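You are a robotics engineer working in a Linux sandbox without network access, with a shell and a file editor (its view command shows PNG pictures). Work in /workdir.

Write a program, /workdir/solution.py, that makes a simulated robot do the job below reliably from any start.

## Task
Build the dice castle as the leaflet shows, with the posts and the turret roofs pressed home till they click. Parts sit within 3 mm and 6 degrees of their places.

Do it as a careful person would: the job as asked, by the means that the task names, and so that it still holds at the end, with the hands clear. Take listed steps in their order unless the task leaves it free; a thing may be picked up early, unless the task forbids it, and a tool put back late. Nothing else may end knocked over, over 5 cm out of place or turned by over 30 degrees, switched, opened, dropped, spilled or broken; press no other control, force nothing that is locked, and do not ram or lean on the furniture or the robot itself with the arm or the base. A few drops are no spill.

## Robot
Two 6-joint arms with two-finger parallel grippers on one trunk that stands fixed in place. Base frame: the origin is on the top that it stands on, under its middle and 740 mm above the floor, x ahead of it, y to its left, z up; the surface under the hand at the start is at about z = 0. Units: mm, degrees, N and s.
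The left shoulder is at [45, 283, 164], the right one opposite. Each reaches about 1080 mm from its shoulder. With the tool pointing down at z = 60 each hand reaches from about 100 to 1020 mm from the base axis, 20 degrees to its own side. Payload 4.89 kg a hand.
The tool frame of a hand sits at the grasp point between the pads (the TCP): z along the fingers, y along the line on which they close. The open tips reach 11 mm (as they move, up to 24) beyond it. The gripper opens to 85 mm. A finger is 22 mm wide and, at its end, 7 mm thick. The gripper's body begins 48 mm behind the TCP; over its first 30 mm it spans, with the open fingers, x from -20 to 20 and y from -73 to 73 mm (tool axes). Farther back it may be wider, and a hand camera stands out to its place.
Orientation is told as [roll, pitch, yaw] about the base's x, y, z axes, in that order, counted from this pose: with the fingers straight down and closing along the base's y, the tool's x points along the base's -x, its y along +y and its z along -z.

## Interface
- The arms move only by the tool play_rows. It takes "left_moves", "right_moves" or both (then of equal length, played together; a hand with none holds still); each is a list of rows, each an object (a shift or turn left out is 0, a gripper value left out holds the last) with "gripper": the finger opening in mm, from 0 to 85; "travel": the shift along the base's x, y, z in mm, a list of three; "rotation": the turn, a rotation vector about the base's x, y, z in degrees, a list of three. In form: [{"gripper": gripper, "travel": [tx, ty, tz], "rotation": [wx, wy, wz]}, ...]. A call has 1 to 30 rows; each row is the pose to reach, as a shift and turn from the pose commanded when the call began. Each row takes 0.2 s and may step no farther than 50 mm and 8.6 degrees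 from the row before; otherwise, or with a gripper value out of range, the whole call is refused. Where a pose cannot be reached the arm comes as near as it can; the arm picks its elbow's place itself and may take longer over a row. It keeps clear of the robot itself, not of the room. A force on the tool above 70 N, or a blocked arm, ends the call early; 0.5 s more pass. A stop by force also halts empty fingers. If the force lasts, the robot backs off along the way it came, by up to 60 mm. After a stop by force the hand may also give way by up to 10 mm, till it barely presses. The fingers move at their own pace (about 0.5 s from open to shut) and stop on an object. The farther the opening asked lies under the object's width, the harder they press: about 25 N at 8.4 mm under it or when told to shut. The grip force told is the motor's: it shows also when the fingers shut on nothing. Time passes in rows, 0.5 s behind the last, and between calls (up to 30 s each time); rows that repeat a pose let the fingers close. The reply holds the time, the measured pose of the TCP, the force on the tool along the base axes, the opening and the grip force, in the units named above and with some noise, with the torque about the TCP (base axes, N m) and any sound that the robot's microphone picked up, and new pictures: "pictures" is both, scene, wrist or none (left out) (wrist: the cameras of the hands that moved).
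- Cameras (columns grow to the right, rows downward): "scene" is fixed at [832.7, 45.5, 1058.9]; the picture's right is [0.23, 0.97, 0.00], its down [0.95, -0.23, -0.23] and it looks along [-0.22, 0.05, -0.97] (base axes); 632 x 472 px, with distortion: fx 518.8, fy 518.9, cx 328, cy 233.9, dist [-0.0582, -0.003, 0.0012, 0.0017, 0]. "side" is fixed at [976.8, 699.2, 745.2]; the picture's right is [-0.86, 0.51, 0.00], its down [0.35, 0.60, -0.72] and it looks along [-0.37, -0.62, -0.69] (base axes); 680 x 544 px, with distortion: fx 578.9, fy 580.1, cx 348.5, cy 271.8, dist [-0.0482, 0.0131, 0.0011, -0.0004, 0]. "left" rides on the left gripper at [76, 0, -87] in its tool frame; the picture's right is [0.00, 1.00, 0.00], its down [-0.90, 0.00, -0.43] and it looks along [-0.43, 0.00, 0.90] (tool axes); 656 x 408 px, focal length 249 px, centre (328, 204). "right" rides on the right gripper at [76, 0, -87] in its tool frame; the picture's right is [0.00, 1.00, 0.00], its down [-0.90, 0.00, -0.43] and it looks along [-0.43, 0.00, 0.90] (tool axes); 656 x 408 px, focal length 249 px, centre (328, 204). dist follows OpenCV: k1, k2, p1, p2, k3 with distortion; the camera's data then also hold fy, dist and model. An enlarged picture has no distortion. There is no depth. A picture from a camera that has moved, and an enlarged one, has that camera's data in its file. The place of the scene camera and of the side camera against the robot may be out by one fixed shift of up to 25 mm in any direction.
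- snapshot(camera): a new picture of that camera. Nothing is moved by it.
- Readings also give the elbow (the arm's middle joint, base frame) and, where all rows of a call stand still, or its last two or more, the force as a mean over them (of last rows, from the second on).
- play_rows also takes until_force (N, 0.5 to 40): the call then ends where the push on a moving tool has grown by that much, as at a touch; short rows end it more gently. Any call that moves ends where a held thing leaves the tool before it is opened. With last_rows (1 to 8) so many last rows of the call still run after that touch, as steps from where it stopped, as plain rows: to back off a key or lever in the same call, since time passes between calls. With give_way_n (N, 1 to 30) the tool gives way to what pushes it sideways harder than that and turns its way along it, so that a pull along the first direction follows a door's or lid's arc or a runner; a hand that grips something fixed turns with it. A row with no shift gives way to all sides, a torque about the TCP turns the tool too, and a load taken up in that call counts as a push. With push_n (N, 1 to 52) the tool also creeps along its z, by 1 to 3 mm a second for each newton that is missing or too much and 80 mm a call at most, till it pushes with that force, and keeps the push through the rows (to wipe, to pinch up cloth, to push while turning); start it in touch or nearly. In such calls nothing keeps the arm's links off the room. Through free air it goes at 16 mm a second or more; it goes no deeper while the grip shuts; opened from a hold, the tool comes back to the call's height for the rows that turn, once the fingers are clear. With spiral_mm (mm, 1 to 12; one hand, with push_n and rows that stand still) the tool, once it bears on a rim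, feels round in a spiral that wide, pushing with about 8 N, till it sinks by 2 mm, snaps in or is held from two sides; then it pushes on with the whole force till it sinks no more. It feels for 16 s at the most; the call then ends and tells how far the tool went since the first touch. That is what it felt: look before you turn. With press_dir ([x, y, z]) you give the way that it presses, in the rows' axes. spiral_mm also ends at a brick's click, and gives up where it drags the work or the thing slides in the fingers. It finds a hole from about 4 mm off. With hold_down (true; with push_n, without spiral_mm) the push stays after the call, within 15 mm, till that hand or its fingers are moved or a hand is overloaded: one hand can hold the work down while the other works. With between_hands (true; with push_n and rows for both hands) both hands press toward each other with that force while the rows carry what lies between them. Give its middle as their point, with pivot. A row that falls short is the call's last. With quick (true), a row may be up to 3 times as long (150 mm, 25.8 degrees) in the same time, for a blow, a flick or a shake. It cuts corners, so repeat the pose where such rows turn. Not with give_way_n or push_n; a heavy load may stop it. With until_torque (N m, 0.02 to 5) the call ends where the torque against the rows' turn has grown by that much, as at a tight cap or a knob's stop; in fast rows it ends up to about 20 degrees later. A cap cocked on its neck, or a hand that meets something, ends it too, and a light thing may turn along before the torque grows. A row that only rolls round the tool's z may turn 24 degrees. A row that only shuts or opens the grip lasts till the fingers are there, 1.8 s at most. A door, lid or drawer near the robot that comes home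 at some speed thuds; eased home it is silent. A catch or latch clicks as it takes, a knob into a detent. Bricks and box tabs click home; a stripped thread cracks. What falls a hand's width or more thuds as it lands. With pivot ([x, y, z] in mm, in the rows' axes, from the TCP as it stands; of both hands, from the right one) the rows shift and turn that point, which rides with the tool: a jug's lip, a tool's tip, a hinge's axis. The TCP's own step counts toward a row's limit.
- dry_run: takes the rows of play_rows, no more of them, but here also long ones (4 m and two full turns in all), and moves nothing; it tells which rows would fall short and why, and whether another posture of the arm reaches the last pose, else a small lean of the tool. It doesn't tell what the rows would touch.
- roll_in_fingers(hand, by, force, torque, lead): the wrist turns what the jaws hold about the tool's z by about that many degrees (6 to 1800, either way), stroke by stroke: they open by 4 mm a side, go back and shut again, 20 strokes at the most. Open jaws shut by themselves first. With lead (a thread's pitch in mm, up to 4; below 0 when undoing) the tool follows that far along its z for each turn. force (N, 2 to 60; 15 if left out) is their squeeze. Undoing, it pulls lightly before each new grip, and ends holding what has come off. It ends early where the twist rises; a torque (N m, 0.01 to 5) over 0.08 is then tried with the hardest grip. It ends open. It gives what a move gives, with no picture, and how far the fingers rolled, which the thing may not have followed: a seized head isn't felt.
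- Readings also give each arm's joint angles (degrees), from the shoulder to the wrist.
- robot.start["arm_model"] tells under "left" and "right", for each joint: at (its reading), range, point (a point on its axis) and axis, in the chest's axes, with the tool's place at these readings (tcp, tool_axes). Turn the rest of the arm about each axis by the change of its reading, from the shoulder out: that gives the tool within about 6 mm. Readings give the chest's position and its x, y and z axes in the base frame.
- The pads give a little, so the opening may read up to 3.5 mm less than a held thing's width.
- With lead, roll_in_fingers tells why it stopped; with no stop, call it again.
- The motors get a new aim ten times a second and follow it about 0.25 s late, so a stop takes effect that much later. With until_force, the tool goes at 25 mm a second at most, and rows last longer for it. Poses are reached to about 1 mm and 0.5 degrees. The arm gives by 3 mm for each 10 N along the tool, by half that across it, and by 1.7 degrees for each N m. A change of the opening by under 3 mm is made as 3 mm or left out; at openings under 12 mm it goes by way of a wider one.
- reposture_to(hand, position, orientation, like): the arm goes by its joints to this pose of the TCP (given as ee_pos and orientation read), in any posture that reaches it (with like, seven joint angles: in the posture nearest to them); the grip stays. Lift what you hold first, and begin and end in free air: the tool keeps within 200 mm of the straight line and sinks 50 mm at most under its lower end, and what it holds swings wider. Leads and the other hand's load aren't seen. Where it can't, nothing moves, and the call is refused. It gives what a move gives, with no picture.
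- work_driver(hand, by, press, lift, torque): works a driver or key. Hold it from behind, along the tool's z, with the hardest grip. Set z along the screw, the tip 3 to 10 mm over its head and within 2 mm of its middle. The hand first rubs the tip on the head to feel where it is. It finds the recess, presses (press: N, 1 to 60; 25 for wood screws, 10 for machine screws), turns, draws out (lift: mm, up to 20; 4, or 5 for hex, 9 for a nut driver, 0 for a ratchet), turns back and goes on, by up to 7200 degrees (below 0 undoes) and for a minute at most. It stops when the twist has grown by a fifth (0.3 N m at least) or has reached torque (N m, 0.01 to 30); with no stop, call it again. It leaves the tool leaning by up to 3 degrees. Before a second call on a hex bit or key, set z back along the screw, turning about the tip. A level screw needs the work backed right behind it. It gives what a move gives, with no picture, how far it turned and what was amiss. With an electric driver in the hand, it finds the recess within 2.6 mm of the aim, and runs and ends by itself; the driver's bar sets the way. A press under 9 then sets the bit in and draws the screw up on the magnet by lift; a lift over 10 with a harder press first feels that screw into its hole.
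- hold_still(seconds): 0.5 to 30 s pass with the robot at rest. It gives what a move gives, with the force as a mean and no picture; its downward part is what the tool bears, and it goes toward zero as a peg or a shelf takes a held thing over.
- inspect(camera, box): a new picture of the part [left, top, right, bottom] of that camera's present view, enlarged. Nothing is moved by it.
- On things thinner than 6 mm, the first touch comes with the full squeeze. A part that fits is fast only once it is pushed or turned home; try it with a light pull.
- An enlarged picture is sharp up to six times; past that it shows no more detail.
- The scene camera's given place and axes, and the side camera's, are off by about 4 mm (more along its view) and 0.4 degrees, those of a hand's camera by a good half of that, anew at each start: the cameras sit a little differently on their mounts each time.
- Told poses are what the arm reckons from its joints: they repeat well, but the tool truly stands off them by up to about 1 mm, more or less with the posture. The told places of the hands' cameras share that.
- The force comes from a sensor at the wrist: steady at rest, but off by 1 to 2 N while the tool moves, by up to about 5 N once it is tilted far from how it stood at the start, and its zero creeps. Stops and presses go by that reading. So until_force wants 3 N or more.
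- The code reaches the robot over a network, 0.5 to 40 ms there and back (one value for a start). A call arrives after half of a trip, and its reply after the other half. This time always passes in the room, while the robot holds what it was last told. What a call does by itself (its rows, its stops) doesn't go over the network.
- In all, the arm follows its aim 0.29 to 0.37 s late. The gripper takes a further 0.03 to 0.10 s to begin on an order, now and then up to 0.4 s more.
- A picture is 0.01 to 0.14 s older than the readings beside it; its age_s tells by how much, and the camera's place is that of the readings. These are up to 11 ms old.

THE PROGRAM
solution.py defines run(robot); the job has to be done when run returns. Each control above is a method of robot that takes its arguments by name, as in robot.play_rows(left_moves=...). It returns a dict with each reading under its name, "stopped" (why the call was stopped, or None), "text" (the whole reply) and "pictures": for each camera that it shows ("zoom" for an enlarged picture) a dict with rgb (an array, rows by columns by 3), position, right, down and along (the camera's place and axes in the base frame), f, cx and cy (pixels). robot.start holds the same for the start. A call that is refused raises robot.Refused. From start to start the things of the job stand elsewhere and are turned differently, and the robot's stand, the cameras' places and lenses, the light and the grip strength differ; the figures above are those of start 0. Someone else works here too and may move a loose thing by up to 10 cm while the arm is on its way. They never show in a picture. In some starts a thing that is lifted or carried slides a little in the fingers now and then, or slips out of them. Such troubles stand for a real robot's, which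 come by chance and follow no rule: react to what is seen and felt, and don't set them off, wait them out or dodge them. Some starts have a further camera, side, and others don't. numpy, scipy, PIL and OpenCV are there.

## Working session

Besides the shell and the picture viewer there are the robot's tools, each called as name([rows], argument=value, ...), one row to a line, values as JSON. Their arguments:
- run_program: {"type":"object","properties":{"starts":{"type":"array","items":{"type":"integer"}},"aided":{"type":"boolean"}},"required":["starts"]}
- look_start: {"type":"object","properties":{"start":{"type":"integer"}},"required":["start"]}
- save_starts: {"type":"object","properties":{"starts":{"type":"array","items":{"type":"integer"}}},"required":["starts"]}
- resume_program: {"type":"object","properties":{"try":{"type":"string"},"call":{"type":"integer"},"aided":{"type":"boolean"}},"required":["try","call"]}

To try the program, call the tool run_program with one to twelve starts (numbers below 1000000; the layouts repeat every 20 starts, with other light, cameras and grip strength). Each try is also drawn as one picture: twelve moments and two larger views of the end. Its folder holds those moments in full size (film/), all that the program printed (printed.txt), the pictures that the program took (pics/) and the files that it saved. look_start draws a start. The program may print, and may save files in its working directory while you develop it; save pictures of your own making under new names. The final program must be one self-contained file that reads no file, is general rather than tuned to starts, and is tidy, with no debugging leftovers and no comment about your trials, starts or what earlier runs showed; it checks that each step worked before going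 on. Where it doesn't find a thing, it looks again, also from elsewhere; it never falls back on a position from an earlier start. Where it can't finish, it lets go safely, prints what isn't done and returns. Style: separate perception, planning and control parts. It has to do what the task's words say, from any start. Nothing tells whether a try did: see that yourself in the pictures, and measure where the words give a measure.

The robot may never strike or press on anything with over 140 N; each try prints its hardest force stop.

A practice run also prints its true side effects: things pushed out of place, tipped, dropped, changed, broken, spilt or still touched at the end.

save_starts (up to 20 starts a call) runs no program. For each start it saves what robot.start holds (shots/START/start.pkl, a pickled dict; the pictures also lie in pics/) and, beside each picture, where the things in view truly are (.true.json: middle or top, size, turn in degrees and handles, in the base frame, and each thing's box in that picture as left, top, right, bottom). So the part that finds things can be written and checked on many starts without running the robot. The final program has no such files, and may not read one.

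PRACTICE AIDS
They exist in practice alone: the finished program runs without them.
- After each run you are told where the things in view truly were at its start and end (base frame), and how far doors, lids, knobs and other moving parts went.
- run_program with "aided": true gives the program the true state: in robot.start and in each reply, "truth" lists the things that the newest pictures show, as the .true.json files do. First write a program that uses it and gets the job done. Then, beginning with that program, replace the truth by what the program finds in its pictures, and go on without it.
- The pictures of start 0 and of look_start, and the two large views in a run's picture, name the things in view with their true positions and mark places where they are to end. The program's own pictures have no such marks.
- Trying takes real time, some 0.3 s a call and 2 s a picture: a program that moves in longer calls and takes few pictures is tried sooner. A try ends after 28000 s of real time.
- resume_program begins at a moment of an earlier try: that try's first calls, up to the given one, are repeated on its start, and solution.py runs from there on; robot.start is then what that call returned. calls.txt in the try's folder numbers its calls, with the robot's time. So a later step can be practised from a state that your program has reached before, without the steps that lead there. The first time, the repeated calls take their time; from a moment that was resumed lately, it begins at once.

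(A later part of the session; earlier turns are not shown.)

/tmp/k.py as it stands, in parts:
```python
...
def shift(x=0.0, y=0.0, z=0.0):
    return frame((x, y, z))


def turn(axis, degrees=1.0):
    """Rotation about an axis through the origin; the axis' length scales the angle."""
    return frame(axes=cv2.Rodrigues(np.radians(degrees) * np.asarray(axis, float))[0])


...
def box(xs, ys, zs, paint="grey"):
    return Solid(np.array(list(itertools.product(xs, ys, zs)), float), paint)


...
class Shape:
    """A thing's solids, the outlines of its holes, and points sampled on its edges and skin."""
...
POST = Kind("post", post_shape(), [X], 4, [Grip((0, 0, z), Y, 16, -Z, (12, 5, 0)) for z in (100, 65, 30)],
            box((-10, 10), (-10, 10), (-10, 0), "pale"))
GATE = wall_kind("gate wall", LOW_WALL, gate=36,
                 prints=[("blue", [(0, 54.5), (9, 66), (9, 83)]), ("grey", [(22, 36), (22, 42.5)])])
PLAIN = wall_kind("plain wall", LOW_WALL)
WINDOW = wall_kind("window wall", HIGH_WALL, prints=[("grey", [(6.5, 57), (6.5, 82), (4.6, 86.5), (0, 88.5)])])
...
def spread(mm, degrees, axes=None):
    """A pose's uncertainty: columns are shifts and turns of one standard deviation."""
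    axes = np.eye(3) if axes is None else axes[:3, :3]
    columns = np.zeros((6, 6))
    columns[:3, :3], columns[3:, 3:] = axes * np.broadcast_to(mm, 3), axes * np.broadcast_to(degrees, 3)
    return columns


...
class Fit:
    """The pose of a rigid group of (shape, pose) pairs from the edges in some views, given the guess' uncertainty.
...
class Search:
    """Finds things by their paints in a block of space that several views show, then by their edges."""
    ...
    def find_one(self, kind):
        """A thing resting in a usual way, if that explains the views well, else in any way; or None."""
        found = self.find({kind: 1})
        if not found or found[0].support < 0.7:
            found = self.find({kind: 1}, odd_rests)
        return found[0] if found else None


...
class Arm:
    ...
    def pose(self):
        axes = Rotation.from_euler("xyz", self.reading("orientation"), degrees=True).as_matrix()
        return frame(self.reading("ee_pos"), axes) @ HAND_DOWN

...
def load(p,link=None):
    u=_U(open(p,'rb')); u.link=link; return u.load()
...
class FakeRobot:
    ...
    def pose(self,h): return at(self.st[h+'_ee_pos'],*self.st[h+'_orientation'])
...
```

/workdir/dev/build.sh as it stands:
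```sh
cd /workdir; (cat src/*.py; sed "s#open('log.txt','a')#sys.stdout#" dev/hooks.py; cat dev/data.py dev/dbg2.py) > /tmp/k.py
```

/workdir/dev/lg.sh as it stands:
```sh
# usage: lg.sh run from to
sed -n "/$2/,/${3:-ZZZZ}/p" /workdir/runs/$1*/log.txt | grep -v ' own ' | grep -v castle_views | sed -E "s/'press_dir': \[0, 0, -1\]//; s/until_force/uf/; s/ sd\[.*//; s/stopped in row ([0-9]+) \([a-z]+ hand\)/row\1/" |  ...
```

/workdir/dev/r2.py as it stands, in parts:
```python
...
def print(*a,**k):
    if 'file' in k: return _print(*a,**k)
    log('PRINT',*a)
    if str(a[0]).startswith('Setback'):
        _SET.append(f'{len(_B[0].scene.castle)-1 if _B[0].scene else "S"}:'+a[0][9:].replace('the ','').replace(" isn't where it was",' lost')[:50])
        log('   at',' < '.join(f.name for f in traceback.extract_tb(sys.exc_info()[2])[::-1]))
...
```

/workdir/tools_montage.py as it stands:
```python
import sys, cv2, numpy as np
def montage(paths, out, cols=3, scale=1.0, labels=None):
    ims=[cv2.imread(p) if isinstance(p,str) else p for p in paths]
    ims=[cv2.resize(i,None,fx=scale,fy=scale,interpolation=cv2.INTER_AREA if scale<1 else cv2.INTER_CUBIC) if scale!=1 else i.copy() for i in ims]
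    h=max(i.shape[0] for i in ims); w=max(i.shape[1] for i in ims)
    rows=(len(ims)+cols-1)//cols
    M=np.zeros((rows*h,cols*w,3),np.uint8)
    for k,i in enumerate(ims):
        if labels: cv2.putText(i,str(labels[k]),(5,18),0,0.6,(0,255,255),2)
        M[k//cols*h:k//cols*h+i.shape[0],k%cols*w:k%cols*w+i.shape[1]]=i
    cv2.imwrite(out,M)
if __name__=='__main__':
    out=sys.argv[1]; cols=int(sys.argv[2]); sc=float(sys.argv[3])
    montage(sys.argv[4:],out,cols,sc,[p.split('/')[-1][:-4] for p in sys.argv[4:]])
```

```bash
cd /workdir; sed -n '95,339p' src/e_find.py
```

```text
        for view in views:
            outlines = [view.outline(solid, thing.pose) for solid in shape.solids]
            corners = np.vstack(outlines)
            low = np.clip(corners.min(axis=0, initial=1e4), 0, view.size).astype(int)
            high = np.clip(corners.max(axis=0, initial=0) + 2, low, view.size).astype(int)
            window = np.s_[low[1]:high[1], low[0]:high[0]]
            masks = collections.defaultdict(lambda: np.zeros((high - low)[::-1], np.uint8))
            for solid, outline in zip(shape.solids, outlines):
                if len(outline) and np.all(high > low):
                    cv2.fillConvexPoly(masks[solid.paint], np.int32(16 * (outline - low)), 1, shift=4)
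            votes = [np.where(mask, view.paint(paint, window) - 0.4, -1) for paint, mask in masks.items()]
            votes = np.max(votes, axis=0) if votes else np.zeros((high - low)[::-1])
            self.patches.append((window, votes > -1, np.where(votes > -1, votes, 0)))

    def weigh(self, unexplained):
        """Sums up the evidence in pixels that nothing else explains; returns it per pixel covered."""
        gain = area = 0.0
        for (window, covers, votes), mask in zip(self.patches, unexplained):
            gain += np.sum(votes * mask[window])
            area += np.sum(covers * (0.3 + 0.7 * mask[window]))
        self.worth = gain * self.quality
        return gain / max(area, 50)

    def claim(self, unexplained):
        for (window, _, votes), mask in zip(self.patches, unexplained):
            mask[window][votes > 0] = 0


# A way to lie: the turn, the shape (with its holder, if it stands in one), and the heights of its lowest point.
Rest = collections.namedtuple("Rest", "pose shape floors")


def usual_rests(kind):
    is_on_mat = lambda shape: shape is not kind.shape or kind in (BASE, STAND)
    return [Rest(pose, shape, (MAT_THICKNESS,) * 2 if is_on_mat(shape) else (0, MAT_THICKNESS))
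            for pose, shape in kind.rests]


def laid_out_rests(kind):
    """Things that only fall over by mishap stand in their holders."""
    return usual_rests(kind)[-1:] if kind.is_slender else usual_rests(kind)


def odd_rests(kind):
    """A thing that has dropped may also lie on top of others, or lean on them in any way."""
    downs = [bearing(azimuth, elevation) for elevation in range(-90, 91, 18)
             for azimuth in np.arange(0, 360 / kind.turns, 18 / max(np.cos(np.radians(elevation)), 0.01))]
    raised = [Rest(pose, shape, (low, low + 10)) for pose, shape in kind.rests if shape is kind.shape for low in (6, 16)]
    return usual_rests(kind) + raised + [Rest(align(down, -Z), kind.shape, (0, 12)) for down in downs]


class Search:
    """Finds things by their paints in a block of space that several views show, then by their edges."""

    def __init__(self, views, mat, low, high, known=(), cell=3.0):
        self.views, self.mat, self.known, self.cell = views, mat, list(known), cell
        self.corner, self.far_corner = np.array(low, float), np.array(high, float)
        self.counts = tuple(int(count) for count in ((np.array(high) - low) / cell + 1)[::-1])
        self.volumes, self.masks = {}, [view.open_pixels.copy() for view in views]
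        for thing in self.known:
            Sighting(thing, thing.shape, views).claim(self.masks)

    def volume(self, paint):
        if paint not in self.volumes:
            self.volumes[paint] = paint_layers(self.views, self.masks, paint, self.corner, self.cell, self.counts)
            for thing in self.known:
                self._erase(thing, self.volumes[paint])
        return self.volumes[paint]

    def _erase(self, thing, volume):
        corners = self._cells(apply(thing.pose, thing.shape.vertices))
        low = np.clip(corners.min(axis=0) - 2, 0, self.counts).astype(int)
        high = np.clip(corners.max(axis=0) + 3, 0, self.counts).astype(int)
        for level in range(low[0], high[0]):
            cells = np.mgrid[level:level + 1, low[1]:high[1], low[2]:high[2]].reshape(3, -1).T
            points = apply(inverse(thing.pose), self.corner + cells[:, ::-1] * self.cell)
            volume[tuple(cells[thing.shape.depth(points) < 2.5].T)] = 0

    def _cells(self, points):
        return ((points - self.corner) / self.cell)[..., ::-1]

    def scores(self, shape, poses):
        total = 0
        for paint, points, weight in probes(shape, 2 * self.cell):
            cells = self._cells(np.einsum("nij,pj->npi", poses[:, :3, :3], points) + poses[:, None, :3, 3])
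            values = ndimage.map_coordinates(self.volume(paint), np.moveaxis(cells, -1, 0), order=1)
            total = total + weight * values.mean(axis=1)
        return total

    def _guesses(self, kind, rests):
        """(score, pose, rest) where the paints match best, for each way that the thing may rest."""
        guesses = []
        for rest in rests:
            span = 360 / kind.turns if abs(rest.pose[2, 2]) > 0.99 else 360
            corners = apply(rest.pose, rest.shape.vertices)
            steps = max(1, int(np.radians(span) * np.ptp(corners[:, :2], axis=0).max() / (4 * self.cell)))
            for heading in np.arange(steps) * span / steps:
                pose = shift(z=np.mean(rest.floors) - corners[:, 2].min()) @ turn(Z, heading) @ rest.pose
                places = self._best_places(kind.shape, pose, rest.floors[0] > 0)
                if len(places):
                    poses = np.array([shift(*place) @ pose for place in places])
                    guesses += [(score, pose, rest) for score, pose in zip(self.scores(kind.shape, poses), poses)]
        return sorted(guesses, key=lambda guess: -guess[0])

    def _best_places(self, shape, pose, on_mat):
        levels, rows, columns = self.counts
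        total = np.zeros((rows, columns), np.float32)
        for paint, points, weight in probes(shape, 2 * self.cell):
            cells = np.rint((apply(pose, points[:30]) - Z * self.corner[2]) / self.cell).astype(int)
            for x, y, z in cells[(cells[:, 2] >= 0) & (cells[:, 2] < levels)]:
                part = self.volume(paint)[z, max(y, 0):rows + min(y, 0), max(x, 0):columns + min(x, 0)]
                top, left = max(-y, 0), max(-x, 0)
                total[top:top + part.shape[0], left:left + part.shape[1]] += np.float32(weight / len(cells)) * part
        peaks = np.argwhere((total > 0.15) & (total == cv2.dilate(total, np.ones((7, 7)))))
        peaks = peaks[np.argsort(-total[tuple(peaks.T)])]
        places = self.corner + np.column_stack([peaks[:, ::-1], np.zeros(len(peaks))]) * self.cell
        centres = places + apply(pose, shape.centre)
        margins = np.minimum(centres - self.corner, self.far_corner - centres)[:, :2].min(axis=1)
        return places[(margins > 0.7 * min(shape.radius, 50)) & (self.mat.height(centres) >= on_mat)][:10, :2]

    def _climb(self, kind, pose, rest):
        """Improves a pose by random trials that keep it at its rest's height."""
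        dice, stands = np.random.default_rng(0), rest.shape is not kind.shape
        freedom = np.array([1, 1, 0, 0.1, 0.1, 1] if stands else [1, 1, 0.5, 0.5, 0.5, 1])
        for size in self.cell * np.array([1, 0.8, 0.6, 0.4]):
            steps = dice.normal(size=(60, 6)) * size * freedom
            steps[0] = 0
            poses = np.tile(pose, (len(steps), 1, 1))
            poses[:, :3, :3] = Rotation.from_rotvec(steps[:, 3:] / kind.shape.radius).as_matrix() @ pose[:3, :3]
            poses[:, :3, 3] = apply(pose, kind.shape.centre) + steps[:, :3] - poses[:, :3, :3] @ kind.shape.centre
            if not stands:
                lowest = (poses[:, 2, :3] @ kind.shape.vertices.T).min(axis=1) + poses[:, 2, 3]
                poses[:, 2, 3] += np.clip(lowest, *rest.floors) - lowest
            pose = poses[np.argmax(self.scores(kind.shape, poses))]
        return pose

    def _places(self, kind, rests, count):
        """For each of the most promising places, some unlike guesses (pose, rest) for each way to rest."""
        places = []
        for score, pose, rest in self._guesses(kind, rests)[:3000]:
            centre = apply(pose, kind.shape.centre)
            near = [place for place in places if np.hypot(*(place[0] - centre)[:2]) < min(kind.shape.radius, 30)]
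            if not near and len(places) < count and (not places or score > 0.35 * places[0][1]):
                places.append((centre, score, [(pose, rest)]))
            elif near and score > 0.5 * near[0][1] and len(near[0][2]) < 50:
                rivals = [other for other, other_rest in near[0][2] if other_rest is rest]
                if len(rivals) < 4 and not any(alike(kind, pose, other, 1000, 35) for other in rivals):
                    near[0][2].append((pose, rest))
        return [guesses for _, _, guesses in places]

    def _sightings(self, kind, guesses):
        """Fits those guesses at a place whose outlines agree best with the views."""
        rough = [Sighting(Thing(kind, self._climb(kind, pose, rest)), rest.shape, self.views) for pose, rest in guesses]
        rough = sorted((guess for guess in rough if guess.weigh(self.masks) > 0), key=lambda guess: -guess.worth)
        for guess in rough[:8]:
            if guess.worth > 0.5 * rough[0].worth:
                pose, per_mm = guess.thing.pose, np.degrees(1 / guess.shape.radius)
                rounds = [((3, 3, 0.6), (1.2, 1.2, 4 * per_mm))] if guess.stands else [
                    ((4.5, 4.5, 2), np.array([1.5, 1.5, 6]) * per_mm), (2, 2.5 * per_mm)]
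                for mm, degrees in rounds:
                    fit = Fit([(guess.shape, pose)], spread(mm, degrees), self.views, self.known, (1, 0.3, 0), most=60)
                    pose = fit.pose
                if fit.support > 0.35:
                    yield Sighting(Thing(kind, pose), guess.shape, self.views, fit)

    def find(self, wanted, rests_of=usual_rests):
        """Sightings of up to so many things of each kind: those that explain most of what the views show."""
        pool, unexplained = [], [mask.copy() for mask in self.masks]
        for kind in wanted:
            similar = sum(count for other, count in wanted.items() if other.paint == kind.paint)
            for guesses in self._places(kind, rests_of(kind), similar + 4):
                pool += self._sightings(kind, guesses)
        places = []
        while pool := sorted((one for one in pool if one.weigh(unexplained) * one.support > 0.06),
                             key=lambda one: one.worth):
            best = pool[-1]
            best.claim(unexplained)
            rivals = [one for one in pool if overlap(best.thing, one.thing)]
            places.append({one.thing.kind: one for one in rivals})
            pool = [one for one in pool if one not in rivals]
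        # Parts that look alike are told apart best all together, since it is known how many there are of each.
        kinds = list(collections.Counter(wanted).elements())
        worth = np.array([[place[kind].worth if kind in place else 0 for place in places] for kind in kinds])
        return [places[j][kinds[i]] for i, j in zip(*linear_sum_assignment(worth, maximize=True)) if worth[i, j] > 0]

    def find_one(self, kind):
        """A thing resting in a usual way, if that explains the views well, else in any way; or None."""
        found = self.find({kind: 1})
        if not found or found[0].support < 0.7:
            found = self.find({kind: 1}, odd_rests)
        return found[0] if found else None


def overlap(a, b):
    """Whether two sightings claim the same space."""
    if np.linalg.norm(a.centre - b.centre) > a.shape.radius + b.shape.radius:
        return False
    return any(np.mean(one.shape.depth(apply(inverse(one.pose) @ two.pose, two.shape.skin[::5])) < 2.5) > 0.2
               for one, two in ((a, b), (b, a)))


def alike(kind, a, b, mm, degrees):
    """Whether two poses put a thing of this kind in about the same place, seen through its symmetries."""
    centres = apply(a, kind.shape.centre), apply(b, kind.shape.centre)
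    return np.linalg.norm(centres[0] - centres[1]) < mm and gap_between(nearest_twin(kind, a, b), b)[1] < degrees


def nearest_twin(kind, pose, other):
    """Of the poses that look the same as this one, the one that is turned least from the other."""
    return max((pose @ symmetry for symmetry in kind.symmetries), key=lambda twin: np.sum(twin[:3, :3] * other[:3, :3]))


def twist_between(start, end, pivot):
    motion = end @ inverse(start)
    return np.concatenate([apply(motion, pivot) - pivot, turn_between(start, end)])


def levelled(pose, height):
    """A standing thing's pose, set upright at that height."""
    return shift(*pose[:2, 3], height) @ frame(axes=(align(pose[:3, 2], Z) @ pose)[:3, :3])


def calibrate(views, thing, mounts):
    """Refines the hand cameras' mounts, and the pose of a thing on the mat, so that all views of it agree."""
    seen = []
    for view in views:
        fit = Fit([thing], spread(4, 1.2), [view])
        if fit.support > 0.5:
            noise = fit.covariance + spread(0.3, 0.05) ** 2
            seen.append((view, inverse(view.camera) @ fit.pose, np.linalg.inv(np.linalg.cholesky(noise))))
    standing = levelled(thing.pose, MAT_THICKNESS - thing.shape.low[2])
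    scales = np.array([(20, 20, 0.5, 0.1, 0.1, 5)] + [(2.5, 2.5, 2.5, 0.3, 0.3, 0.3)] * len(mounts))

    def corrected(values):
        steps = values.reshape(-1, 6) * scales
        return (nudged(standing, steps[0], thing.centre),
                {side: mounts[side] @ nudged(np.eye(4), step, np.zeros(3)) for side, step in zip(mounts, steps[1:])})

    def misses(values):
        pose, cameras = corrected(values)
        return np.concatenate([values] + [
            weight @ twist_between(pose, view.tool @ cameras[view.side] @ local, thing.centre)
            for view, local, weight in seen])

    return corrected(least_squares(misses, np.zeros(scales.size), loss="soft_l1", f_scale=2).x)
```

```bash
cd /workdir; cat /tmp/s1.py | head -40; ls runs/025_*/search*.pkl | wc -l; grep -h "search" runs/025_start3[4567]/log.txt | grep -v saved | cut -c1-170 | head -70
```

```text
import os; os.environ['OPENBLAS_NUM_THREADS']='1'
exec(open('/tmp/k.py').read())
np.set_printoptions(suppress=True,linewidth=200,precision=0)
def res(S,kind,rests,T):
    t=time.time(); f=S.find({kind:1},rests)
    if not f: return f'-- ({time.time()-t:.0f}s)'
    s=f[0]; th=s.thing; c=[x for x in T if NAMES.get(x['name'],x['name'])==kind.name]
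    x=min(c,key=lambda x:np.linalg.norm(x['centre']-th.centre))
    return f"e{np.linalg.norm(x['centre']-th.centre):.0f} t{angle_between(th.pose[:3,2],Z):.0f}/{x['tilt']} s{s.support:.2f} q{s.quality:.2f} w{s.weigh(S.masks):.2f} {s.worth:.0f} ({time.time()-t:.0f}s)"
for f in sys.argv[1:]:
    views,low,high,cell,known,mat,wanted,T=load(f); kind=next(iter(wanted))
    S=Search(views,mat,low,high,known,cell)
    print(f[9:].replace('/search',':')[:-4],kind.name[:6],len(views),'c%.1f'%cell,res(S,kind,usual_rests,T),'|',res(S,kind,odd_rests,T) if os.environ.get('ODD','1')=='1' else '',flush=True)
73
[  134]   search ramp 3 views -> [ 716.1 -195.1    6.9] rpy[ -0.1  -0.1 178.2] tilt 0 s0.69 truth-model [-0.1  0.1 -0.9] tilt 0 turn None (11s)
[  202]   search post 3 views -> [500.6 -94.9  16.2] rpy[-0.  -0.1  1.7] tilt 0 s0.74 truth-model [-0.5 -0.1 -0.2] tilt 0 turn None (0s)
[  270]   search post 3 views -> None (5s)
[  305]   search post 8 views -> [618.1  55.2  42. ] rpy[-100.7   54.5  150.2] tilt 96 s0.63 truth-model [ 2.5  7.8 -1.1] tilt 87 turn None (16s)
[  321]   search post 3 views -> [621.6  56.8  48.5] rpy[-116.7   51.5  134.2] tilt 106 s0.60 truth-model [1.1 3.3 1.9] tilt 87 turn None (4s)
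[  572]   search plain wall 3 views -> [500.6 268.   15.1] rpy[-16.9   3.9   0.3] tilt 17 s0.88 truth-model [-0.8  0.4 -0.8] tilt 16 turn None (8s)
[  589]   search plain wall 3 views -> [500.9 269.4  14.5] rpy[-16.2   3.4  -0.1] tilt 17 s0.92 truth-model [-0.8 -0.4 -0.4] tilt 16 turn None (7s)
[ 1239]   search window wall 3 views -> [505.7 394.8  24.5] rpy[178.9  78.3  -2. ] tilt 102 s0.81 truth-model [-1.4 -0.6  0.8] tilt 102 turn None (3s)
[ 1575]   search window wall 3 views -> [504.  394.   25.9] rpy[-176.8   77.5    2.5] tilt 102 s0.73 truth-model [-0.8  0.2  0. ] tilt 102 turn None (3s)
[ 1991]   search orange baffle 3 views -> [616.1 327.7  15.5] rpy[ -0.8 -72.1  95.9] tilt 72 s0.83 truth-model [-0.8 -0.2 -0.6] tilt 73 turn None (5s)
[ 2029]   search orange baffle 3 views -> None (10s)
[ 2070]   search orange baffle 8 views -> [590.5 391.5  16.8] rpy[-177.5   63.     2.2] tilt 117 s0.84 truth-model [-1.2 -0.5 -0.9] tilt 118 turn None (7s)
[ 2092]   search orange baffle 3 views -> [590.  391.9  15.8] rpy[179.9  61.7  -0.1] tilt 118 s0.79 truth-model [-0.8 -0.9 -0.5] tilt 118 turn None (5s)
[ 2821]   search ring 3 views -> [ 402.5 -198.9    3.1] rpy[-1.  -3.1 18.8] tilt 3 s0.83 truth-model [ 0.2 -0.1  0.5] tilt 3 turn None (0s)
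[ 3137]   search ring 3 views -> [ 403.2 -198.6    3.2] rpy[-1.  -3.1 18.1] tilt 3 s0.79 truth-model [-0.5  0.6  0.4] tilt 3 turn None (0s)
[ 3445]   search ring 3 views -> [ 404.2 -198.6    3.2] rpy[-0.9 -3.  17.4] tilt 3 s0.79 truth-model [-0.6 -0.4  0.3] tilt 3 turn None (0s)
[  122]   search ramp 3 views -> [ 569.2 -262.7    6.9] rpy[  0.    0.1 -79.5] tilt 0 s0.76 truth-model [-0.2  0.8 -0.9] tilt 0 turn None (3s)
[  130]   search ramp 3 views -> [460.  -37.5   6.2] rpy[ -0.1  -0.2 -23.5] tilt 0 s0.72 truth-model [ 0.   0.5 -0.2] tilt 0 turn None (4s)
[  168]   search post 3 views -> [499.5 -94.6  15.9] rpy[ 0.3  0.4 -0.7] tilt 0 s0.77 truth-model [ 0.2 -0.1  0.1] tilt 0 turn None (0s)
[  219]   search post 3 views -> [564.8  -2.1  18.1] rpy[-91.8  71.7 174.9] tilt 91 s0.66 truth-model [ -0.6 -33.   -3.5] tilt 90 turn None (7s)
[  228]   search post 3 views -> [564.4 -34.8  13.9] rpy[ 29.1  89.9 -64.3] tilt 90 s0.86 truth-model [-0.2 -0.3  0. ] tilt 90 turn None (1s)
[  356]   search plain wall 3 views -> [510.3 275.7   8.9] rpy[-99.   88.8 -99. ] tilt 90 s0.86 truth-model [-0.3  0.3 -0.8] tilt 90 turn None (1s)
[  368]   search plain wall 3 views -> [510.3 275.1   8.7] rpy[96.4 88.6 96.3] tilt 90 s0.72 truth-model [-0.3  1.  -0.6] tilt 90 turn None (2s)
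[  386]   search plain wall 3 views -> [612.6 284.5   8. ] rpy[  66.6   89.3 -114.1] tilt 90 s0.92 truth-model [-1.6 -0.2 -0.3] tilt 90 turn None (1s)
[  398]   search plain wall 3 views -> [611.6 284.1   9.4] rpy[-171.2   89.5    8.1] tilt 91 s0.83 truth-model [-0.6  0.4 -0.9] tilt 90 turn None (2s)
[  417]   search plain wall 3 views -> [510.3 285.3   7.7] rpy[48.  88.9 47.5] tilt 89 s0.93 truth-model [ 0.7  0.2 -0.4] tilt 90 turn None (1s)
[  426]   search plain wall 3 views -> [511.6 285.    8.4] rpy[99.7 89.7 99.3] tilt 90 s0.91 truth-model [-0.6  0.3 -0.3] tilt 90 turn None (1s)
[  446]   search plain wall 3 views -> [511.  285.6   8.5] rpy[82.  88.9 81.6] tilt 90 s0.91 truth-model [-0.   0.8 -0.7] tilt 90 turn None (2s)
[  458]   search plain wall 3 views -> [611.4 284.9   9.1] rpy[-146.9   88.9   32.3] tilt 91 s0.76 truth-model [-0.4  0.4 -0.2] tilt 90 turn None (2s)
[  481]   search plain wall 3 views -> [612.5 285.1   8. ] rpy[ -4.7  89.5 174.8] tilt 89 s0.97 truth-model [-1.5 -0.5 -0.5] tilt 90 turn None (2s)
[  492]   search plain wall 3 views -> [511.5 286.1   8.4] rpy[-96.4  89.3 -96.9] tilt 90 s0.83 truth-model [-0.5 -0.6 -0.3] tilt 90 turn None (2s)
[  513]   search plain wall 3 views -> [612.  285.1   8.8] rpy[-133.6   89.6   45.9] tilt 90 s0.85 truth-model [-1.   0.5 -0.6] tilt 90 turn None (2s)
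[  536]   search plain wall 3 views -> [614.4 289.    9.5] rpy[-105.1   88.8   74.2] tilt 90 s0.87 truth-model [-1.4  0.5 -1.3] tilt 90 turn None (2s)
[  546]   search plain wall 3 views -> [513.5 291.    8.6] rpy[-90.6  88.5 -91.3] tilt 90 s0.78 truth-model [-0.5 -0.4 -0.6] tilt 90 turn None (1s)
[  566]   search plain wall 3 views -> [614.3 289.1   9.1] rpy[-106.2   89.3   73.1] tilt 90 s0.76 truth-model [-1.3  0.2 -0.9] tilt 90 turn None (2s)
[  585]   search plain wall 3 views -> [614.3 296.4   8.2] rpy[-88.5  88.9  91.5] tilt 90 s0.90 truth-model [-1.3  0.6 -0.2] tilt 90 turn None (1s)
[  596]   search plain wall 3 views -> [614.1 296.4   8.8] rpy[-154.9   89.3   24.9] tilt 91 s0.84 truth-model [-1.1  0.4 -0.3] tilt 90 turn None (2s)
[  615]   search plain wall 3 views -> [513.6 296.3   8.5] rpy[99.1 88.8 99. ] tilt 90 s0.88 truth-model [-0.6  0.8 -0.4] tilt 90 turn None (1s)
[  625]   search plain wall 3 views -> [514.  297.7   8.7] rpy[-89.8  88.4 -89.9] tilt 90 s0.81 truth-model [-1.  -0.6 -0.7] tilt 90 turn None (1s)
[  644]   search plain wall 3 views -> [614.3 296.9   9.1] rpy[-113.4   89.2   66.5] tilt 90 s0.74 truth-model [-1.3 -0.1 -0.8] tilt 90 turn None (2s)
[  663]   search plain wall 3 views -> [614.7 297.    8.5] rpy[-92.   88.9  87.9] tilt 90 s0.92 truth-model [-1.7 -0.1 -0.5] tilt 90 turn None (2s)
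[  673]   search plain wall 3 views -> [614.1 296.9   8.7] rpy[-146.3   89.5   33.5] tilt 90 s0.84 truth-model [-1.1  0.  -0.4] tilt 90 turn None (1s)
[  692]   search plain wall 3 views -> [513.9 299.3   8.4] rpy[90.7 88.8 90.6] tilt 90 s0.89 truth-model [-0.9 -0.2 -0.4] tilt 90 turn None (2s)
[  703]   search plain wall 3 views -> [514.  300.1   8.6] rpy[-89.4  88.5 -89.6] tilt 90 s0.80 truth-model [-1.  -0.9 -0.6] tilt 90 turn None (1s)
[  725]   search plain wall 3 views -> [513.9 299.1   8.7] rpy[54.8 89.6 54.7] tilt 90 s0.75 truth-model [-0.9 -0.  -0.9] tilt 90 turn None (2s)
[  739]   search plain wall 3 views -> [513.6 299.1   8.8] rpy[163.5  89.7 163.5] tilt 90 s0.87 truth-model [-0.6 -0.1 -0.6] tilt 90 turn None (2s)
[  750]   search plain wall 3 views -> [513.8 299.5   7.8] rpy[78.1 89.5 78. ] tilt 90 s0.84 truth-model [-0.8 -0.4  0.1] tilt 90 turn None (2s)
[  127]   search ramp 3 views -> [ 645.  -232.1    6. ] rpy[  0.   -0.4 123.6] tilt 0 s0.72 truth-model [-0.1  0.2  0. ] tilt 0 turn None (4s)
[  161]   search post 3 views -> [ 499.3 -291.    15.9] rpy[-0.3  0.5 -2.2] tilt 1 s0.77 truth-model [0.2 0.7 0.1] tilt 0 turn None (0s)
[  204]   search post 3 views -> [ 500.3 -290.2   15.7] rpy[-0.2 -0.1 -2.8] tilt 0 s0.78 truth-model [-0.2 -0.1  0.3] tilt 0 turn None (0s)
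[  383]   search window wall 3 views -> [530.3 420.2   6.5] rpy[ 0.   1.4 90. ] tilt 1 s0.84 truth-model [-0.3 -0.6  0.1] tilt 1 turn None (11s)
[  463]   search window wall 3 views -> [530.4 420.1   6.5] rpy[-0.2  1.9 89.6] tilt 2 s0.70 truth-model [-0.2  0.1  0.1] tilt 2 turn None (1s)
[  489]   search window wall 3 views -> None (10s)
[  511]   search window wall 8 views -> [530.2 420.3   6.5] rpy[ 0.2 -2.8 89.8] tilt 3 s0.76 truth-model [-0.3  0.5 -0.9] tilt 3 turn None (2s)
[  592]   search orange baffle 3 views -> [577.6 431.5  15.1] rpy[ -0.4 -72.6  20.9] tilt 73 s0.85 truth-model [-0.4  0.5 -0.4] tilt 73 turn None (7s)
[  679]   search ring 3 views -> [631.3 -91.3   5.5] rpy[0.4 0.1 6.1] tilt 0 s0.80 truth-model [-0.4  0.3  1. ] tilt 0 turn None (1s)
[  707]   search ring 3 views -> [635.1 -89.6   5.9] rpy[ 0.4 -0.1  5.6] tilt 0 s0.67 truth-model [-0.1  0.7  0.6] tilt 0 turn None (10s)
[  721]   search ring 3 views -> [634.9 -89.6   5.4] rpy[0.1 0.  5.7] tilt 0 s0.80 truth-model [0.1 0.7 1.1] tilt 0 turn None (1s)
[  755]   search roof 3 views -> [ 733.9 -106.4   20.8] rpy[166.7  64.5   0.5] tilt 115 s0.89 truth-model [-178.4   57.3    0.1] tilt 115 turn None (1s)
[  798]   search roof 3 views -> [707.3 -34.2  21.5] rpy[156.6  63.   45. ] tilt 115 s0.79 truth-model [-161.4   -4.5   -0.6] tilt 115 turn None (1s)
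[  815]   search roof 3 views -> [707.5 -34.4  20.7] rpy[-169.6   65.    81.9] tilt 115 s0.77 truth-model [-161.4   -4.4    0.2] tilt 115 turn None (1s)
[  877]   search roof 3 views -> [ 730.2 -285.7    5.9] rpy[ -0.4  -0.  -10.2] tilt 0 s0.96 truth-model [-189.2  232.6   -8.5] tilt 115 turn None (1s)
[  929]   search roof 3 views -> [473.7  -3.9  21.6] rpy[ 161.7   63.3 -168.6] tilt 115 s0.91 truth-model [-0.5  0.  -0.5] tilt 115 turn None (1s)
[  963]   search roof 1 views -> None (1s)
[  995]   search roof 8 views -> [469.7   0.6  21. ] rpy[-175.9   64.  -127.9] tilt 116 s0.71 truth-model [ 0.2 -0.6  0.2] tilt 115 turn None (9s)
[ 1009]   search roof 3 views -> [541.8 -38.8  21.2] rpy[165.2  64.5  70.8] tilt 115 s0.89 truth-model [-0.1  0.9 -0.3] tilt 115 turn None (1s)
[ 1072]   search roof 3 views -> [469.9   0.3  21. ] rpy[-159.9   63.3 -111.9] tilt 115 s0.90 truth-model [-0.4 -0.1  0. ] tilt 115 turn None (1s)
[ 1122]   search roof 3 views -> [ 624.8 -145.9   21. ] rpy[-175.6   64.9   51.4] tilt 115 s0.90 truth-model [-0.4  0.8 -0. ] tilt 115 turn None (1s)
[ 1256]   search banner 3 views -> [729.4 135.5  13.1] rpy[-84.3   3.  179.4] tilt 84 s0.66 truth-model [-0.   0.4 -0.7] tilt 85 turn None (7s)
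[ 1278]   search banner 3 views -> [729.1 135.7  13.1] rpy[-84.1   0.  178.7] tilt 84 s0.77 truth-model [ 0.5  0.1 -0.8] tilt 85 turn None (8s)
```

```bash
cd /workdir; W=175 sh dev/lg.sh 025_start36 "STEP 5" "STATE 5a4" | grep -v "saved search" | head -60
```

```text
[  337] STEP 5 plain wall
[  337]   plan plain wall [500.5 275.    6. ] rpy[-0.  0.  0.] truth-model [1.5 0.  0. ] tilt 2 turn None 0.0 r0w3>r0
[  341]    fit42 grasp ? v1 sup0.62 d[ 2.8  0.8  0.1 -0.   0.  -0.4]
[  342]   #204 t468.2 r {'uf': 5} pos[503.5, 276.1, 110.2] F[-0.5, 0.1, -0.2] w27.9  
[  345]   #207 t472.9 r {} pos[503.2, 276.2, 256.9] F[-0.2, 0.3, -0.8] w12.0 heard: thud 
[  345] DROP plain wall [502.7 276.  152.6] rpy[-0.1  0.3 -0. ]
[  346] PRINT Setback: the plain wall isn't where it was
[  346]    at check_load < play < _play < grip < _play < follow < travel < insert < mount < _mount < persist
[  346] STATE 5a1 call 208 t 474.1
[  356]   search plain wall 3 views -> [510.3 275.7   8.9] rpy[-99.   88.8 -99. ] tilt 90 s0.86 truth-model [-0.3  0.3 -0.8] tilt 90 turn None (1s)
[  368]   search plain wall 3 views -> [510.3 275.1   8.7] rpy[96.4 88.6 96.3] tilt 90 s0.72 truth-model [-0.3  1.  -0.6] tilt 90 turn None (2s)
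[  369]   plan plain wall [510.3 275.1   8.7] rpy[96.4 88.6 96.3] truth-model [-0.3  1.  -0.6] tilt 90 turn None 4.6 l1w63>>r0
[  373]    fit45 grasp plain wall v1 sup0.97 d[-0.2  0.2  0.3 -0.8  0.1  0.1]
[  375]   #227 t529.5 l {'uf': 5} pos[555.5, 275.1, 26.6] F[-1.1, -0.7, -0.2] w77.1  
[  378] PRINT Setback: the plain wall isn't where it was
[  378]    at grasp < take < _take < fetch < mount < _mount < persist
[  378] STATE 5a2 call 230 t 534.6
[  386]   search plain wall 3 views -> [612.6 284.5   8. ] rpy[  66.6   89.3 -114.1] tilt 90 s0.92 truth-model [-1.6 -0.2 -0.3] tilt 90 turn None (1s)
[  398]   search plain wall 3 views -> [611.6 284.1   9.4] rpy[-171.2   89.5    8.1] tilt 91 s0.83 truth-model [-0.6  0.4 -0.9] tilt 90 turn None (2s)
[  399]   plan plain wall [611.6 284.1   9.4] rpy[-171.2   89.5    8.1] truth-model [-0.6  0.4 -0.9] tilt 90 turn None 6.9 l1w63>>r0
[  403]    fit48 grasp plain wall v1 sup0.84 d[-0.8  0.3  0.1  0.   0.1  0.1]
[  404]   #248 t581.5 l {'uf': 5} pos[564.8, 284.0, 26.9] F[-0.9, 0.2, 0.0] w77.5  
[  408] PRINT Setback: the plain wall isn't where it was
[  408]    at grasp < take < _take < fetch < mount < _mount < persist
[  408] STATE 5a3 call 251 t 586.6
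[  417]   search plain wall 3 views -> [510.3 285.3   7.7] rpy[48.  88.9 47.5] tilt 89 s0.93 truth-model [ 0.7  0.2 -0.4] tilt 90 turn None (1s)
[  426]   search plain wall 3 views -> [511.6 285.    8.4] rpy[99.7 89.7 99.3] tilt 90 s0.91 truth-model [-0.6  0.3 -0.3] tilt 90 turn None (1s)
[  428]   plan plain wall [511.6 285.    8.4] rpy[99.7 89.7 99.3] truth-model [-0.6  0.3 -0.3] tilt 90 turn None 7.3 l0w63>>r0
[  430]    fit51 grasp plain wall v1 sup0.96 d[-0.1 -0.3  0.3  0.   0.2 -0.1]
[  432]   #268 t628.1 l {'uf': 5} pos[556.6, 283.5, 26.5] F[-0.9, -0.3, -0.2] w77.1  
[  436] PRINT Setback: the plain wall isn't where it was
[  436]    at grasp < take < _take < fetch < mount < _mount < persist
[  436] STATE 5a4 call 271 t 633.4
```

```bash
cd /workdir; sh dev/build.sh; cat > /tmp/f1.py <<'E'
import os; os.environ['OPENBLAS_NUM_THREADS']='1'
exec(open('/tmp/k.py').read())
np.set_printoptions(suppress=True,linewidth=200,precision=0)
for f in sys.argv[1:]:
    views,low,high,cell,known,mat,wanted,T=load(f); kind=next(iter(wanted))
    if kind not in (POST,PLAIN,WINDOW,GATE): continue
    S=Search(views,mat,low,high,known,cell); s=S.find_one(kind)
    if not s: continue
    h={POST:112,PLAIN:100,GATE:100,WINDOW:111}[kind]; flip=shift(z=h)@turn(X,180)
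    out=[]
    for p in (s.thing.pose,s.thing.pose@flip):
        a=Fit([(kind.shape,p)],spread(0.01,0.01),views,known,(0,),most=2000)
        b=Fit([(kind.shape,p)],spread(1,1),views,known,(1,0.3,0),most=2000)
        out.append(f"{p[:3,3]} s{a.support:.3f} q{a.quality:.3f} refit s{b.support:.3f} q{b.quality:.3f}")
    print(f[9:].replace('/search',':')[:-4],kind.name[:6],len(views),'c%.1f'%cell,' | '.join(out),flush=True)
E
python3 /tmp/f1.py runs/025_start34/search03[45].pkl $(ls runs/025_start36/search*.pkl | head -16); sed -n '/^class Room/,/^class Passage/p' src/f_plan.py
```

```text
start34:034 post 8 c3.0 [618.  55.  42.] s0.626 q0.310 refit s0.620 q0.325 | [578. -49.  30.] s0.620 q0.308 refit s0.615 q0.326
start34:035 post 3 c3.0 [622.  57.  48.] s0.576 q0.221 refit s0.590 q0.227 | [577. -41.  17.] s0.553 q0.211 refit s0.563 q0.220
start36:010 post 3 c3.0 [499. -95.  16.] s0.799 q0.421 refit s0.797 q0.431 | [500. -95. 128.] s0.774 q0.405 refit s0.776 q0.413
start36:019 post 3 c3.0 [565.  -2.  18.] s0.681 q0.395 refit s0.679 q0.396 | [ 558. -114.   17.] s0.659 q0.386 refit s0.661 q0.386
start36:020 post 3 c3.0 [564. -35.  14.] s0.853 q0.514 refit s0.854 q0.506 | [ 558. -147.   14.] s0.777 q0.472 refit s0.780 q0.462
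start36:043 plain  3 c3.0 [510. 276.   9.] s0.856 q0.518 refit s0.857 q0.518 | [610. 276.   9.] s0.855 q0.491 refit s0.883 q0.505
start36:044 plain  3 c2.8 [510. 275.   9.] s0.734 q0.421 refit s0.744 q0.419 | [610. 275.   8.] s0.681 q0.369 refit s0.754 q0.400
start36:046 plain  3 c3.0 [613. 285.   8.] s0.905 q0.415 refit s0.899 q0.411 | [513. 286.   9.] s0.782 q0.370 refit s0.909 q0.388
start36:047 plain  3 c2.8 [612. 284.   9.] s0.834 q0.404 refit s0.841 q0.402 | [512. 285.   8.] s0.744 q0.366 refit s0.776 q0.377
start36:049 plain  3 c3.0 [510. 285.   8.] s0.936 q0.450 refit s0.915 q0.455 | [610. 284.   9.] s0.878 q0.398 refit s0.949 q0.434
start36:050 plain  3 c2.8 [512. 285.   8.] s0.930 q0.463 refit s0.928 q0.461 | [612. 284.   8.] s0.853 q0.375 refit s0.878 q0.447
start36:052 plain  3 c3.0 [511. 286.   9.] s0.893 q0.523 refit s0.897 q0.522 | [611. 285.   9.] s0.845 q0.462 refit s0.882 q0.483
start36:053 plain  3 c2.8 [611. 285.   9.] s0.763 q0.420 refit s0.793 q0.381 | [511. 286.   7.] s0.790 q0.362 refit s0.872 q0.406
start36:055 plain  3 c3.0 [613. 285.   8.] s0.958 q0.484 refit s0.957 q0.482 | [513. 286.   9.] s0.844 q0.387 refit s0.953 q0.463
start36:056 plain  3 c2.8 [512. 286.   8.] s0.817 q0.418 refit s0.818 q0.416 | [612. 285.   8.] s0.734 q0.376 refit s0.753 q0.394
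start36:057 plain  3 c2.8 [612. 285.   9.] s0.840 q0.452 refit s0.844 q0.452 | [512. 286.   8.] s0.803 q0.361 refit s0.882 q0.415
start36:059 plain  3 c3.0 [614. 289.  10.] s0.876 q0.501 refit s0.870 q0.499 | [514. 290.   9.] s0.880 q0.473 refit s0.885 q0.498
start36:060 plain  3 c2.8 [514. 291.   9.] s0.755 q0.446 refit s0.766 q0.434 | [614. 290.   9.] s0.698 q0.409 refit s0.740 q0.376
class Room:
    """What an arm has to keep clear of: the table, the things on it, and the other arm."""

    CLUTTER = 16        # the height of flat things that may lie about the mat

    def __init__(self, mat, leaflet, things, other=None):
        self.mat, self.other = mat, other
        self.board = apply(leaflet.pose, leaflet.shape.skin) if leaflet else np.full((1, 3), 1e4)
        self.points = np.vstack([apply(thing.pose, thing.shape.skin) for thing in things] + [self.board])
        self.tree, self.board_tree = cKDTree(self.points), cKDTree(self.board)

    def gap_of(self, shape, pose, cap):
        """The free distance (at most cap) between a posed shape and the table or anything on it."""
        corners = apply(pose, shape.vertices)
        low, high = corners.min(axis=0) - cap, corners.max(axis=0) + cap
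        gap = min(cap, np.min(corners[:, 2] - self.mat.height(corners)) + 0.7) if low[2] < MAT_THICKNESS else cap
        near = self.points[np.all((self.points > low) & (self.points < high), axis=1)]
        return shape.clearance(apply(inverse(pose), near), gap) if gap > 0 else gap

    def gap(self, body, cap):
        """The free distance (at most cap) round an arm, less the extra room that its links need."""
        centres, radii = body.centres[body.UPPER_ARM.stop:], body.radii[body.UPPER_ARM.stop:]
        distances = np.minimum(self.tree.query(centres, distance_upper_bound=80 + cap)[0], centres[:, 2] - MAT_THICKNESS)
        corners, own = body.solids[0][0].vertices, np.s_[:body.WRIST.start + 3]
        hand = apply(body.tool, corners)
        gap = min(cap, np.min(distances - radii) - 10, np.min(cdist(hand, body.centres[own]) - body.radii[own]),
                  hand[corners[:, 2] < -80, 2].min() - self.CLUTTER)
        for shape, pose in body.solids:
            gap = self.gap_of(shape, pose, gap) if gap > 0 else gap
        return min(gap, body.gap_to(self.other, gap)) if self.other and gap > 0 else gap

    def brush(self, body):
        """How far the upper arm comes into the room that it should leave to the leaflet."""
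        distances = self.board_tree.query(body.centres[body.UPPER_ARM], distance_upper_bound=100)[0]
        return max(0.0, np.max(body.radii[body.UPPER_ARM] + 8 - distances))

    def route(self, body, goal):
        """Joint angles to go through, from where the arm is to the goal pose; None if no way is found."""
        end = body.at(goal)
        return end and Passage(self, body, end).route()


JOINT_LEVERS = np.radians([600, 550, 450, 250, 200, 90])    # about how far the hand moves for a degree of each


def stride(start, end):
    """Roughly how far the hand and the links move between two sets of joint angles."""
    return float(np.abs(end - start) @ JOINT_LEVERS)


class Passage:
```

```bash
cd /workdir; cat > /tmp/f1.py <<'E'
import os; os.environ['OPENBLAS_NUM_THREADS']='1'
exec(open('/tmp/k.py').read())
np.set_printoptions(suppress=True,linewidth=200,precision=0)
ENDS=Shape(POST.shape.solids[1:3]); BODY=Shape([box((-8,8),(-8,8),(0.5,111.5))])
for f in sys.argv[1:]:
    views,low,high,cell,known,mat,wanted,T=load(f); kind=next(iter(wanted))
    if kind not in (POST,): continue
    S=Search(views,mat,low,high,known,cell); s=S.find_one(kind)
    if not s: continue
    flip=shift(z=112)@turn(X,180)
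    out=[]
    for p in (s.thing.pose,s.thing.pose@flip):
        a=Fit([(ENDS,p)],spread(0.01,0.01),views,known+[(BODY,p)],(0,),most=2000)
        b=Fit([(ENDS,p)],spread(0.7,0.3),views,known+[(BODY,p)],(1,0.3,0),most=2000)
        out.append(f"{p[:3,3]} n{sum(m.count for m in a.matches)} s{a.support:.2f} q{a.quality:.2f} refit s{b.support:.2f} q{b.quality:.2f}")
    print(f[5:].replace('/search',':')[:-4],kind.name[:6],len(views),'c%.1f'%cell,' | '.join(out),flush=True)
E
python3 /tmp/f1.py runs/025_start34/search03[45].pkl runs/025_start36/search0[12]*.pkl; grep -l "search post" runs/02[0-4]*/log.txt;  sed -n 1,60p src/b_shapes.py
```

```text
025_start34:034 post 8 c3.0 [618.  55.  42.] n546 s0.28 q0.08 refit s0.30 q0.13 | [578. -49.  30.] n440 s0.17 q0.04 refit s0.21 q0.06
025_start34:035 post 3 c3.0 [622.  57.  48.] n107 s0.21 q0.08 refit s0.43 q0.18 | [577. -41.  17.] n132 s0.17 q0.05 refit s0.26 q0.09
025_start36:010 post 3 c3.0 [499. -95.  16.] n102 s0.27 q0.10 refit s0.27 q0.11 | [500. -95. 128.] n228 s0.23 q0.07 refit s0.24 q0.12
025_start36:019 post 3 c3.0 [565.  -2.  18.] n89 s0.33 q0.13 refit s0.34 q0.13 | [ 558. -114.   17.] n120 s0.15 q0.04 refit s0.37 q0.14
025_start36:020 post 3 c3.0 [564. -35.  14.] n176 s0.68 q0.32 refit s0.69 q0.34 | [ 558. -147.   14.] n158 s0.16 q0.05 refit s0.19 q0.08


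# ======================================================================================
# Shapes: unions of convex solids
# ======================================================================================

class Solid:
    """A convex piece of one colour."""

    def __init__(self, points, paint):
        hull = ConvexHull(points)
        self.paint = paint
        self.points, self.triangles = hull.points, hull.simplices
        self.vertices = hull.points[hull.vertices]
        self.planes = np.unique(np.round(hull.equations, 5), axis=0)
        self.edges = []
        for i, (corners, neighbours) in enumerate(zip(hull.simplices, hull.neighbors)):
            for k, j in enumerate(neighbours):
                normals = hull.equations[[i, j], :3]
                if j > i and normals[0] @ normals[1] < 0.9999:
                    self.edges.append((*hull.points[np.delete(corners, k)], *normals))


def box(xs, ys, zs, paint="grey"):
    return Solid(np.array(list(itertools.product(xs, ys, zs)), float), paint)


def slab(outline, ys, paint):
    """An outline of (x, z) points drawn out along y."""
    return Solid(np.array([(x, y, z) for x, z in outline for y in ys], float), paint)


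def circle(radius, x=0.0, y=0.0, z=0.0, sides=32):
    angle = np.arange(sides) * 2 * np.pi / sides
    return np.column_stack([x + radius * np.cos(angle), y + radius * np.sin(angle), np.full(sides, z)])


def square(half, x=0.0, y=0.0, z=0.0):
    return np.array([(x + i * half, y + j * half, z) for i, j in ((1, 1), (-1, 1), (-1, -1), (1, -1))])


def lathe(profile, paint="grey", x=0.0, y=0.0, sides=32):
    """A round solid from (radius, z) points."""
    return Solid(np.vstack([circle(radius, x, y, z, sides) for radius, z in profile]), paint)


Edges = collections.namedtuple("Edges", "point along left right inward rounded paint")


class Shape:
    """A thing's solids, the outlines of its holes, and points sampled on its edges and skin."""

    EDGE_STEP = 1.5

    def __init__(self, solids, holes=(), skin_step=4.0):
        self.solids = solids
        self.vertices = np.vstack([solid.vertices for solid in solids])
        self.low, self.high = self.vertices.min(axis=0), self.vertices.max(axis=0)
        self.centre = (self.low + self.high) / 2
        self.radius = float(np.linalg.norm(self.vertices - self.centre, axis=1).max())
```

```bash
cd /workdir; W=175 sh dev/lg.sh 025_start35 "STEP 0" "STATE 0a4" | grep -v "saved search" | head -50; echo ======; W=175 sh dev/lg.sh 025_start37 "STEP 16" "STEP 17" | grep -v "saved search" | head -70
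```

```text
[  104] STEP 0 ramp
[  122]   search ramp 3 views -> [ 569.2 -262.7    6.9] rpy[  0.    0.1 -79.5] tilt 0 s0.76 truth-model [-0.2  0.8 -0.9] tilt 0 turn None (3s)
[  123]   plan ramp [ 569.2 -262.7    6.9] rpy[  0.    0.1 -79.5] truth-model [-0.2  0.8 -0.9] tilt 0 turn None 3.8 l0w50_l0
[  129]    fit2 grasp ramp v1 sup0.85 d[-0.4  0.5  0.1 -0.1  0.4  0.4]
[  131]   #45 t140.5 l {'uf': 5} pos[568.8, -262.4, 31.1] F[-0.3, -0.1, -0.1] w64.5  
[  135] DROP ramp [ 614.1 -220.8   30.9] rpy[-0.2 -0.1 -2.9]
[  136] PRINT Setback: drop did not work
[  136]    at _play < follow < travel < set_down < fetch < mount < _mount < persist
[  136] STATE 0a1 call 49 t 148.9
[  140]   #51 t153.1 l {'uf': 4} pos[572.3, -262.9, 63.2] F[-3.0, -1.8, 6.1] w16.5 row2: TOUCH 
[  142]   #53 t155.5 l {'uf': 4} pos[572.4, -262.9, 65.3] F[-1.1, -1.6, 6.0] w14.4 row2: TOUCH 
[  144]   #55 t157.8 l {'uf': 4} pos[571.6, -262.1, 65.1] F[-0.7, -2.3, 5.3] w13.2 row2: TOUCH 
[  146]   #57 t160.1 l {'uf': 4} pos[571.5, -262.2, 66.1] F[-1.2, -1.9, 5.2] w12.0 row2: TOUCH 
[  149]   #59 t162.5 l {'uf': 4} pos[571.6, -262.4, 66.5] F[-1.3, -2.1, 5.0] w10.8 row2: TOUCH 
[  150] PRINT Setback: the ramp doesn't go back to where it was
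[  150]    at set_down < put_aside < mount < _mount < persist
[  150] STATE 0a2 call 60 t 163.8
[  150] PRINT Setback: there is no place to put the ramp down
[  150]    at put_aside < mount < _mount < persist
[  150] STATE 0a3 call 60 t 163.8
[  150] PRINT Setback: there is no place to put the ramp down
[  150]    at put_aside < mount < _mount < persist
[  150] STATE 0a4 call 60 t 163.8
======
[ 1184] STEP 16 banner
[ 1184]   plan banner [730.3 184.6  18. ] rpy[-0.  -0.   0.6] truth-model [-0.3  0.4 -0. ] tilt 0 turn None 0.0 l0w5>l0
[ 1188]    fit225 grasp banner v1 sup0.80 d[ 0.4 -0.1 -0.3  0.1  0.  -0.6]
[ 1190]   #763 t1644.1 l {'uf': 5} pos[730.8, 183.8, 85.7] F[0.3, 0.5, 0.7] w28.1  
[ 1204]    fit227 sight_load banner v2 sup0.74 d[-0.5  1.1  0.7 -0.9  0.  -0.1]
[ 1207]    fit229 sight_load banner v2 sup0.73 d[ 0.1 -0.2 -0.  -0.1 -0.3 -1.1]
[ 1211]   #774 t1665.2 l {'uf': 6} pos[716.0, -14.3, 99.5] F[0.0, 0.8, 1.9] w4.8 row15: TOUCH 
[ 1214]    fit231 <lambda> banner v2 sup0.74 d[ 0.1 -0.5  0.6  0.6 -0.   0.8]
[ 1214]    truth-model [0.8 0.3 0. ] tilt 0 turn None clicks 8
[ 1214] STATE 17 call 778 t 1667.8
[ 1214] STEP 17 banner
```

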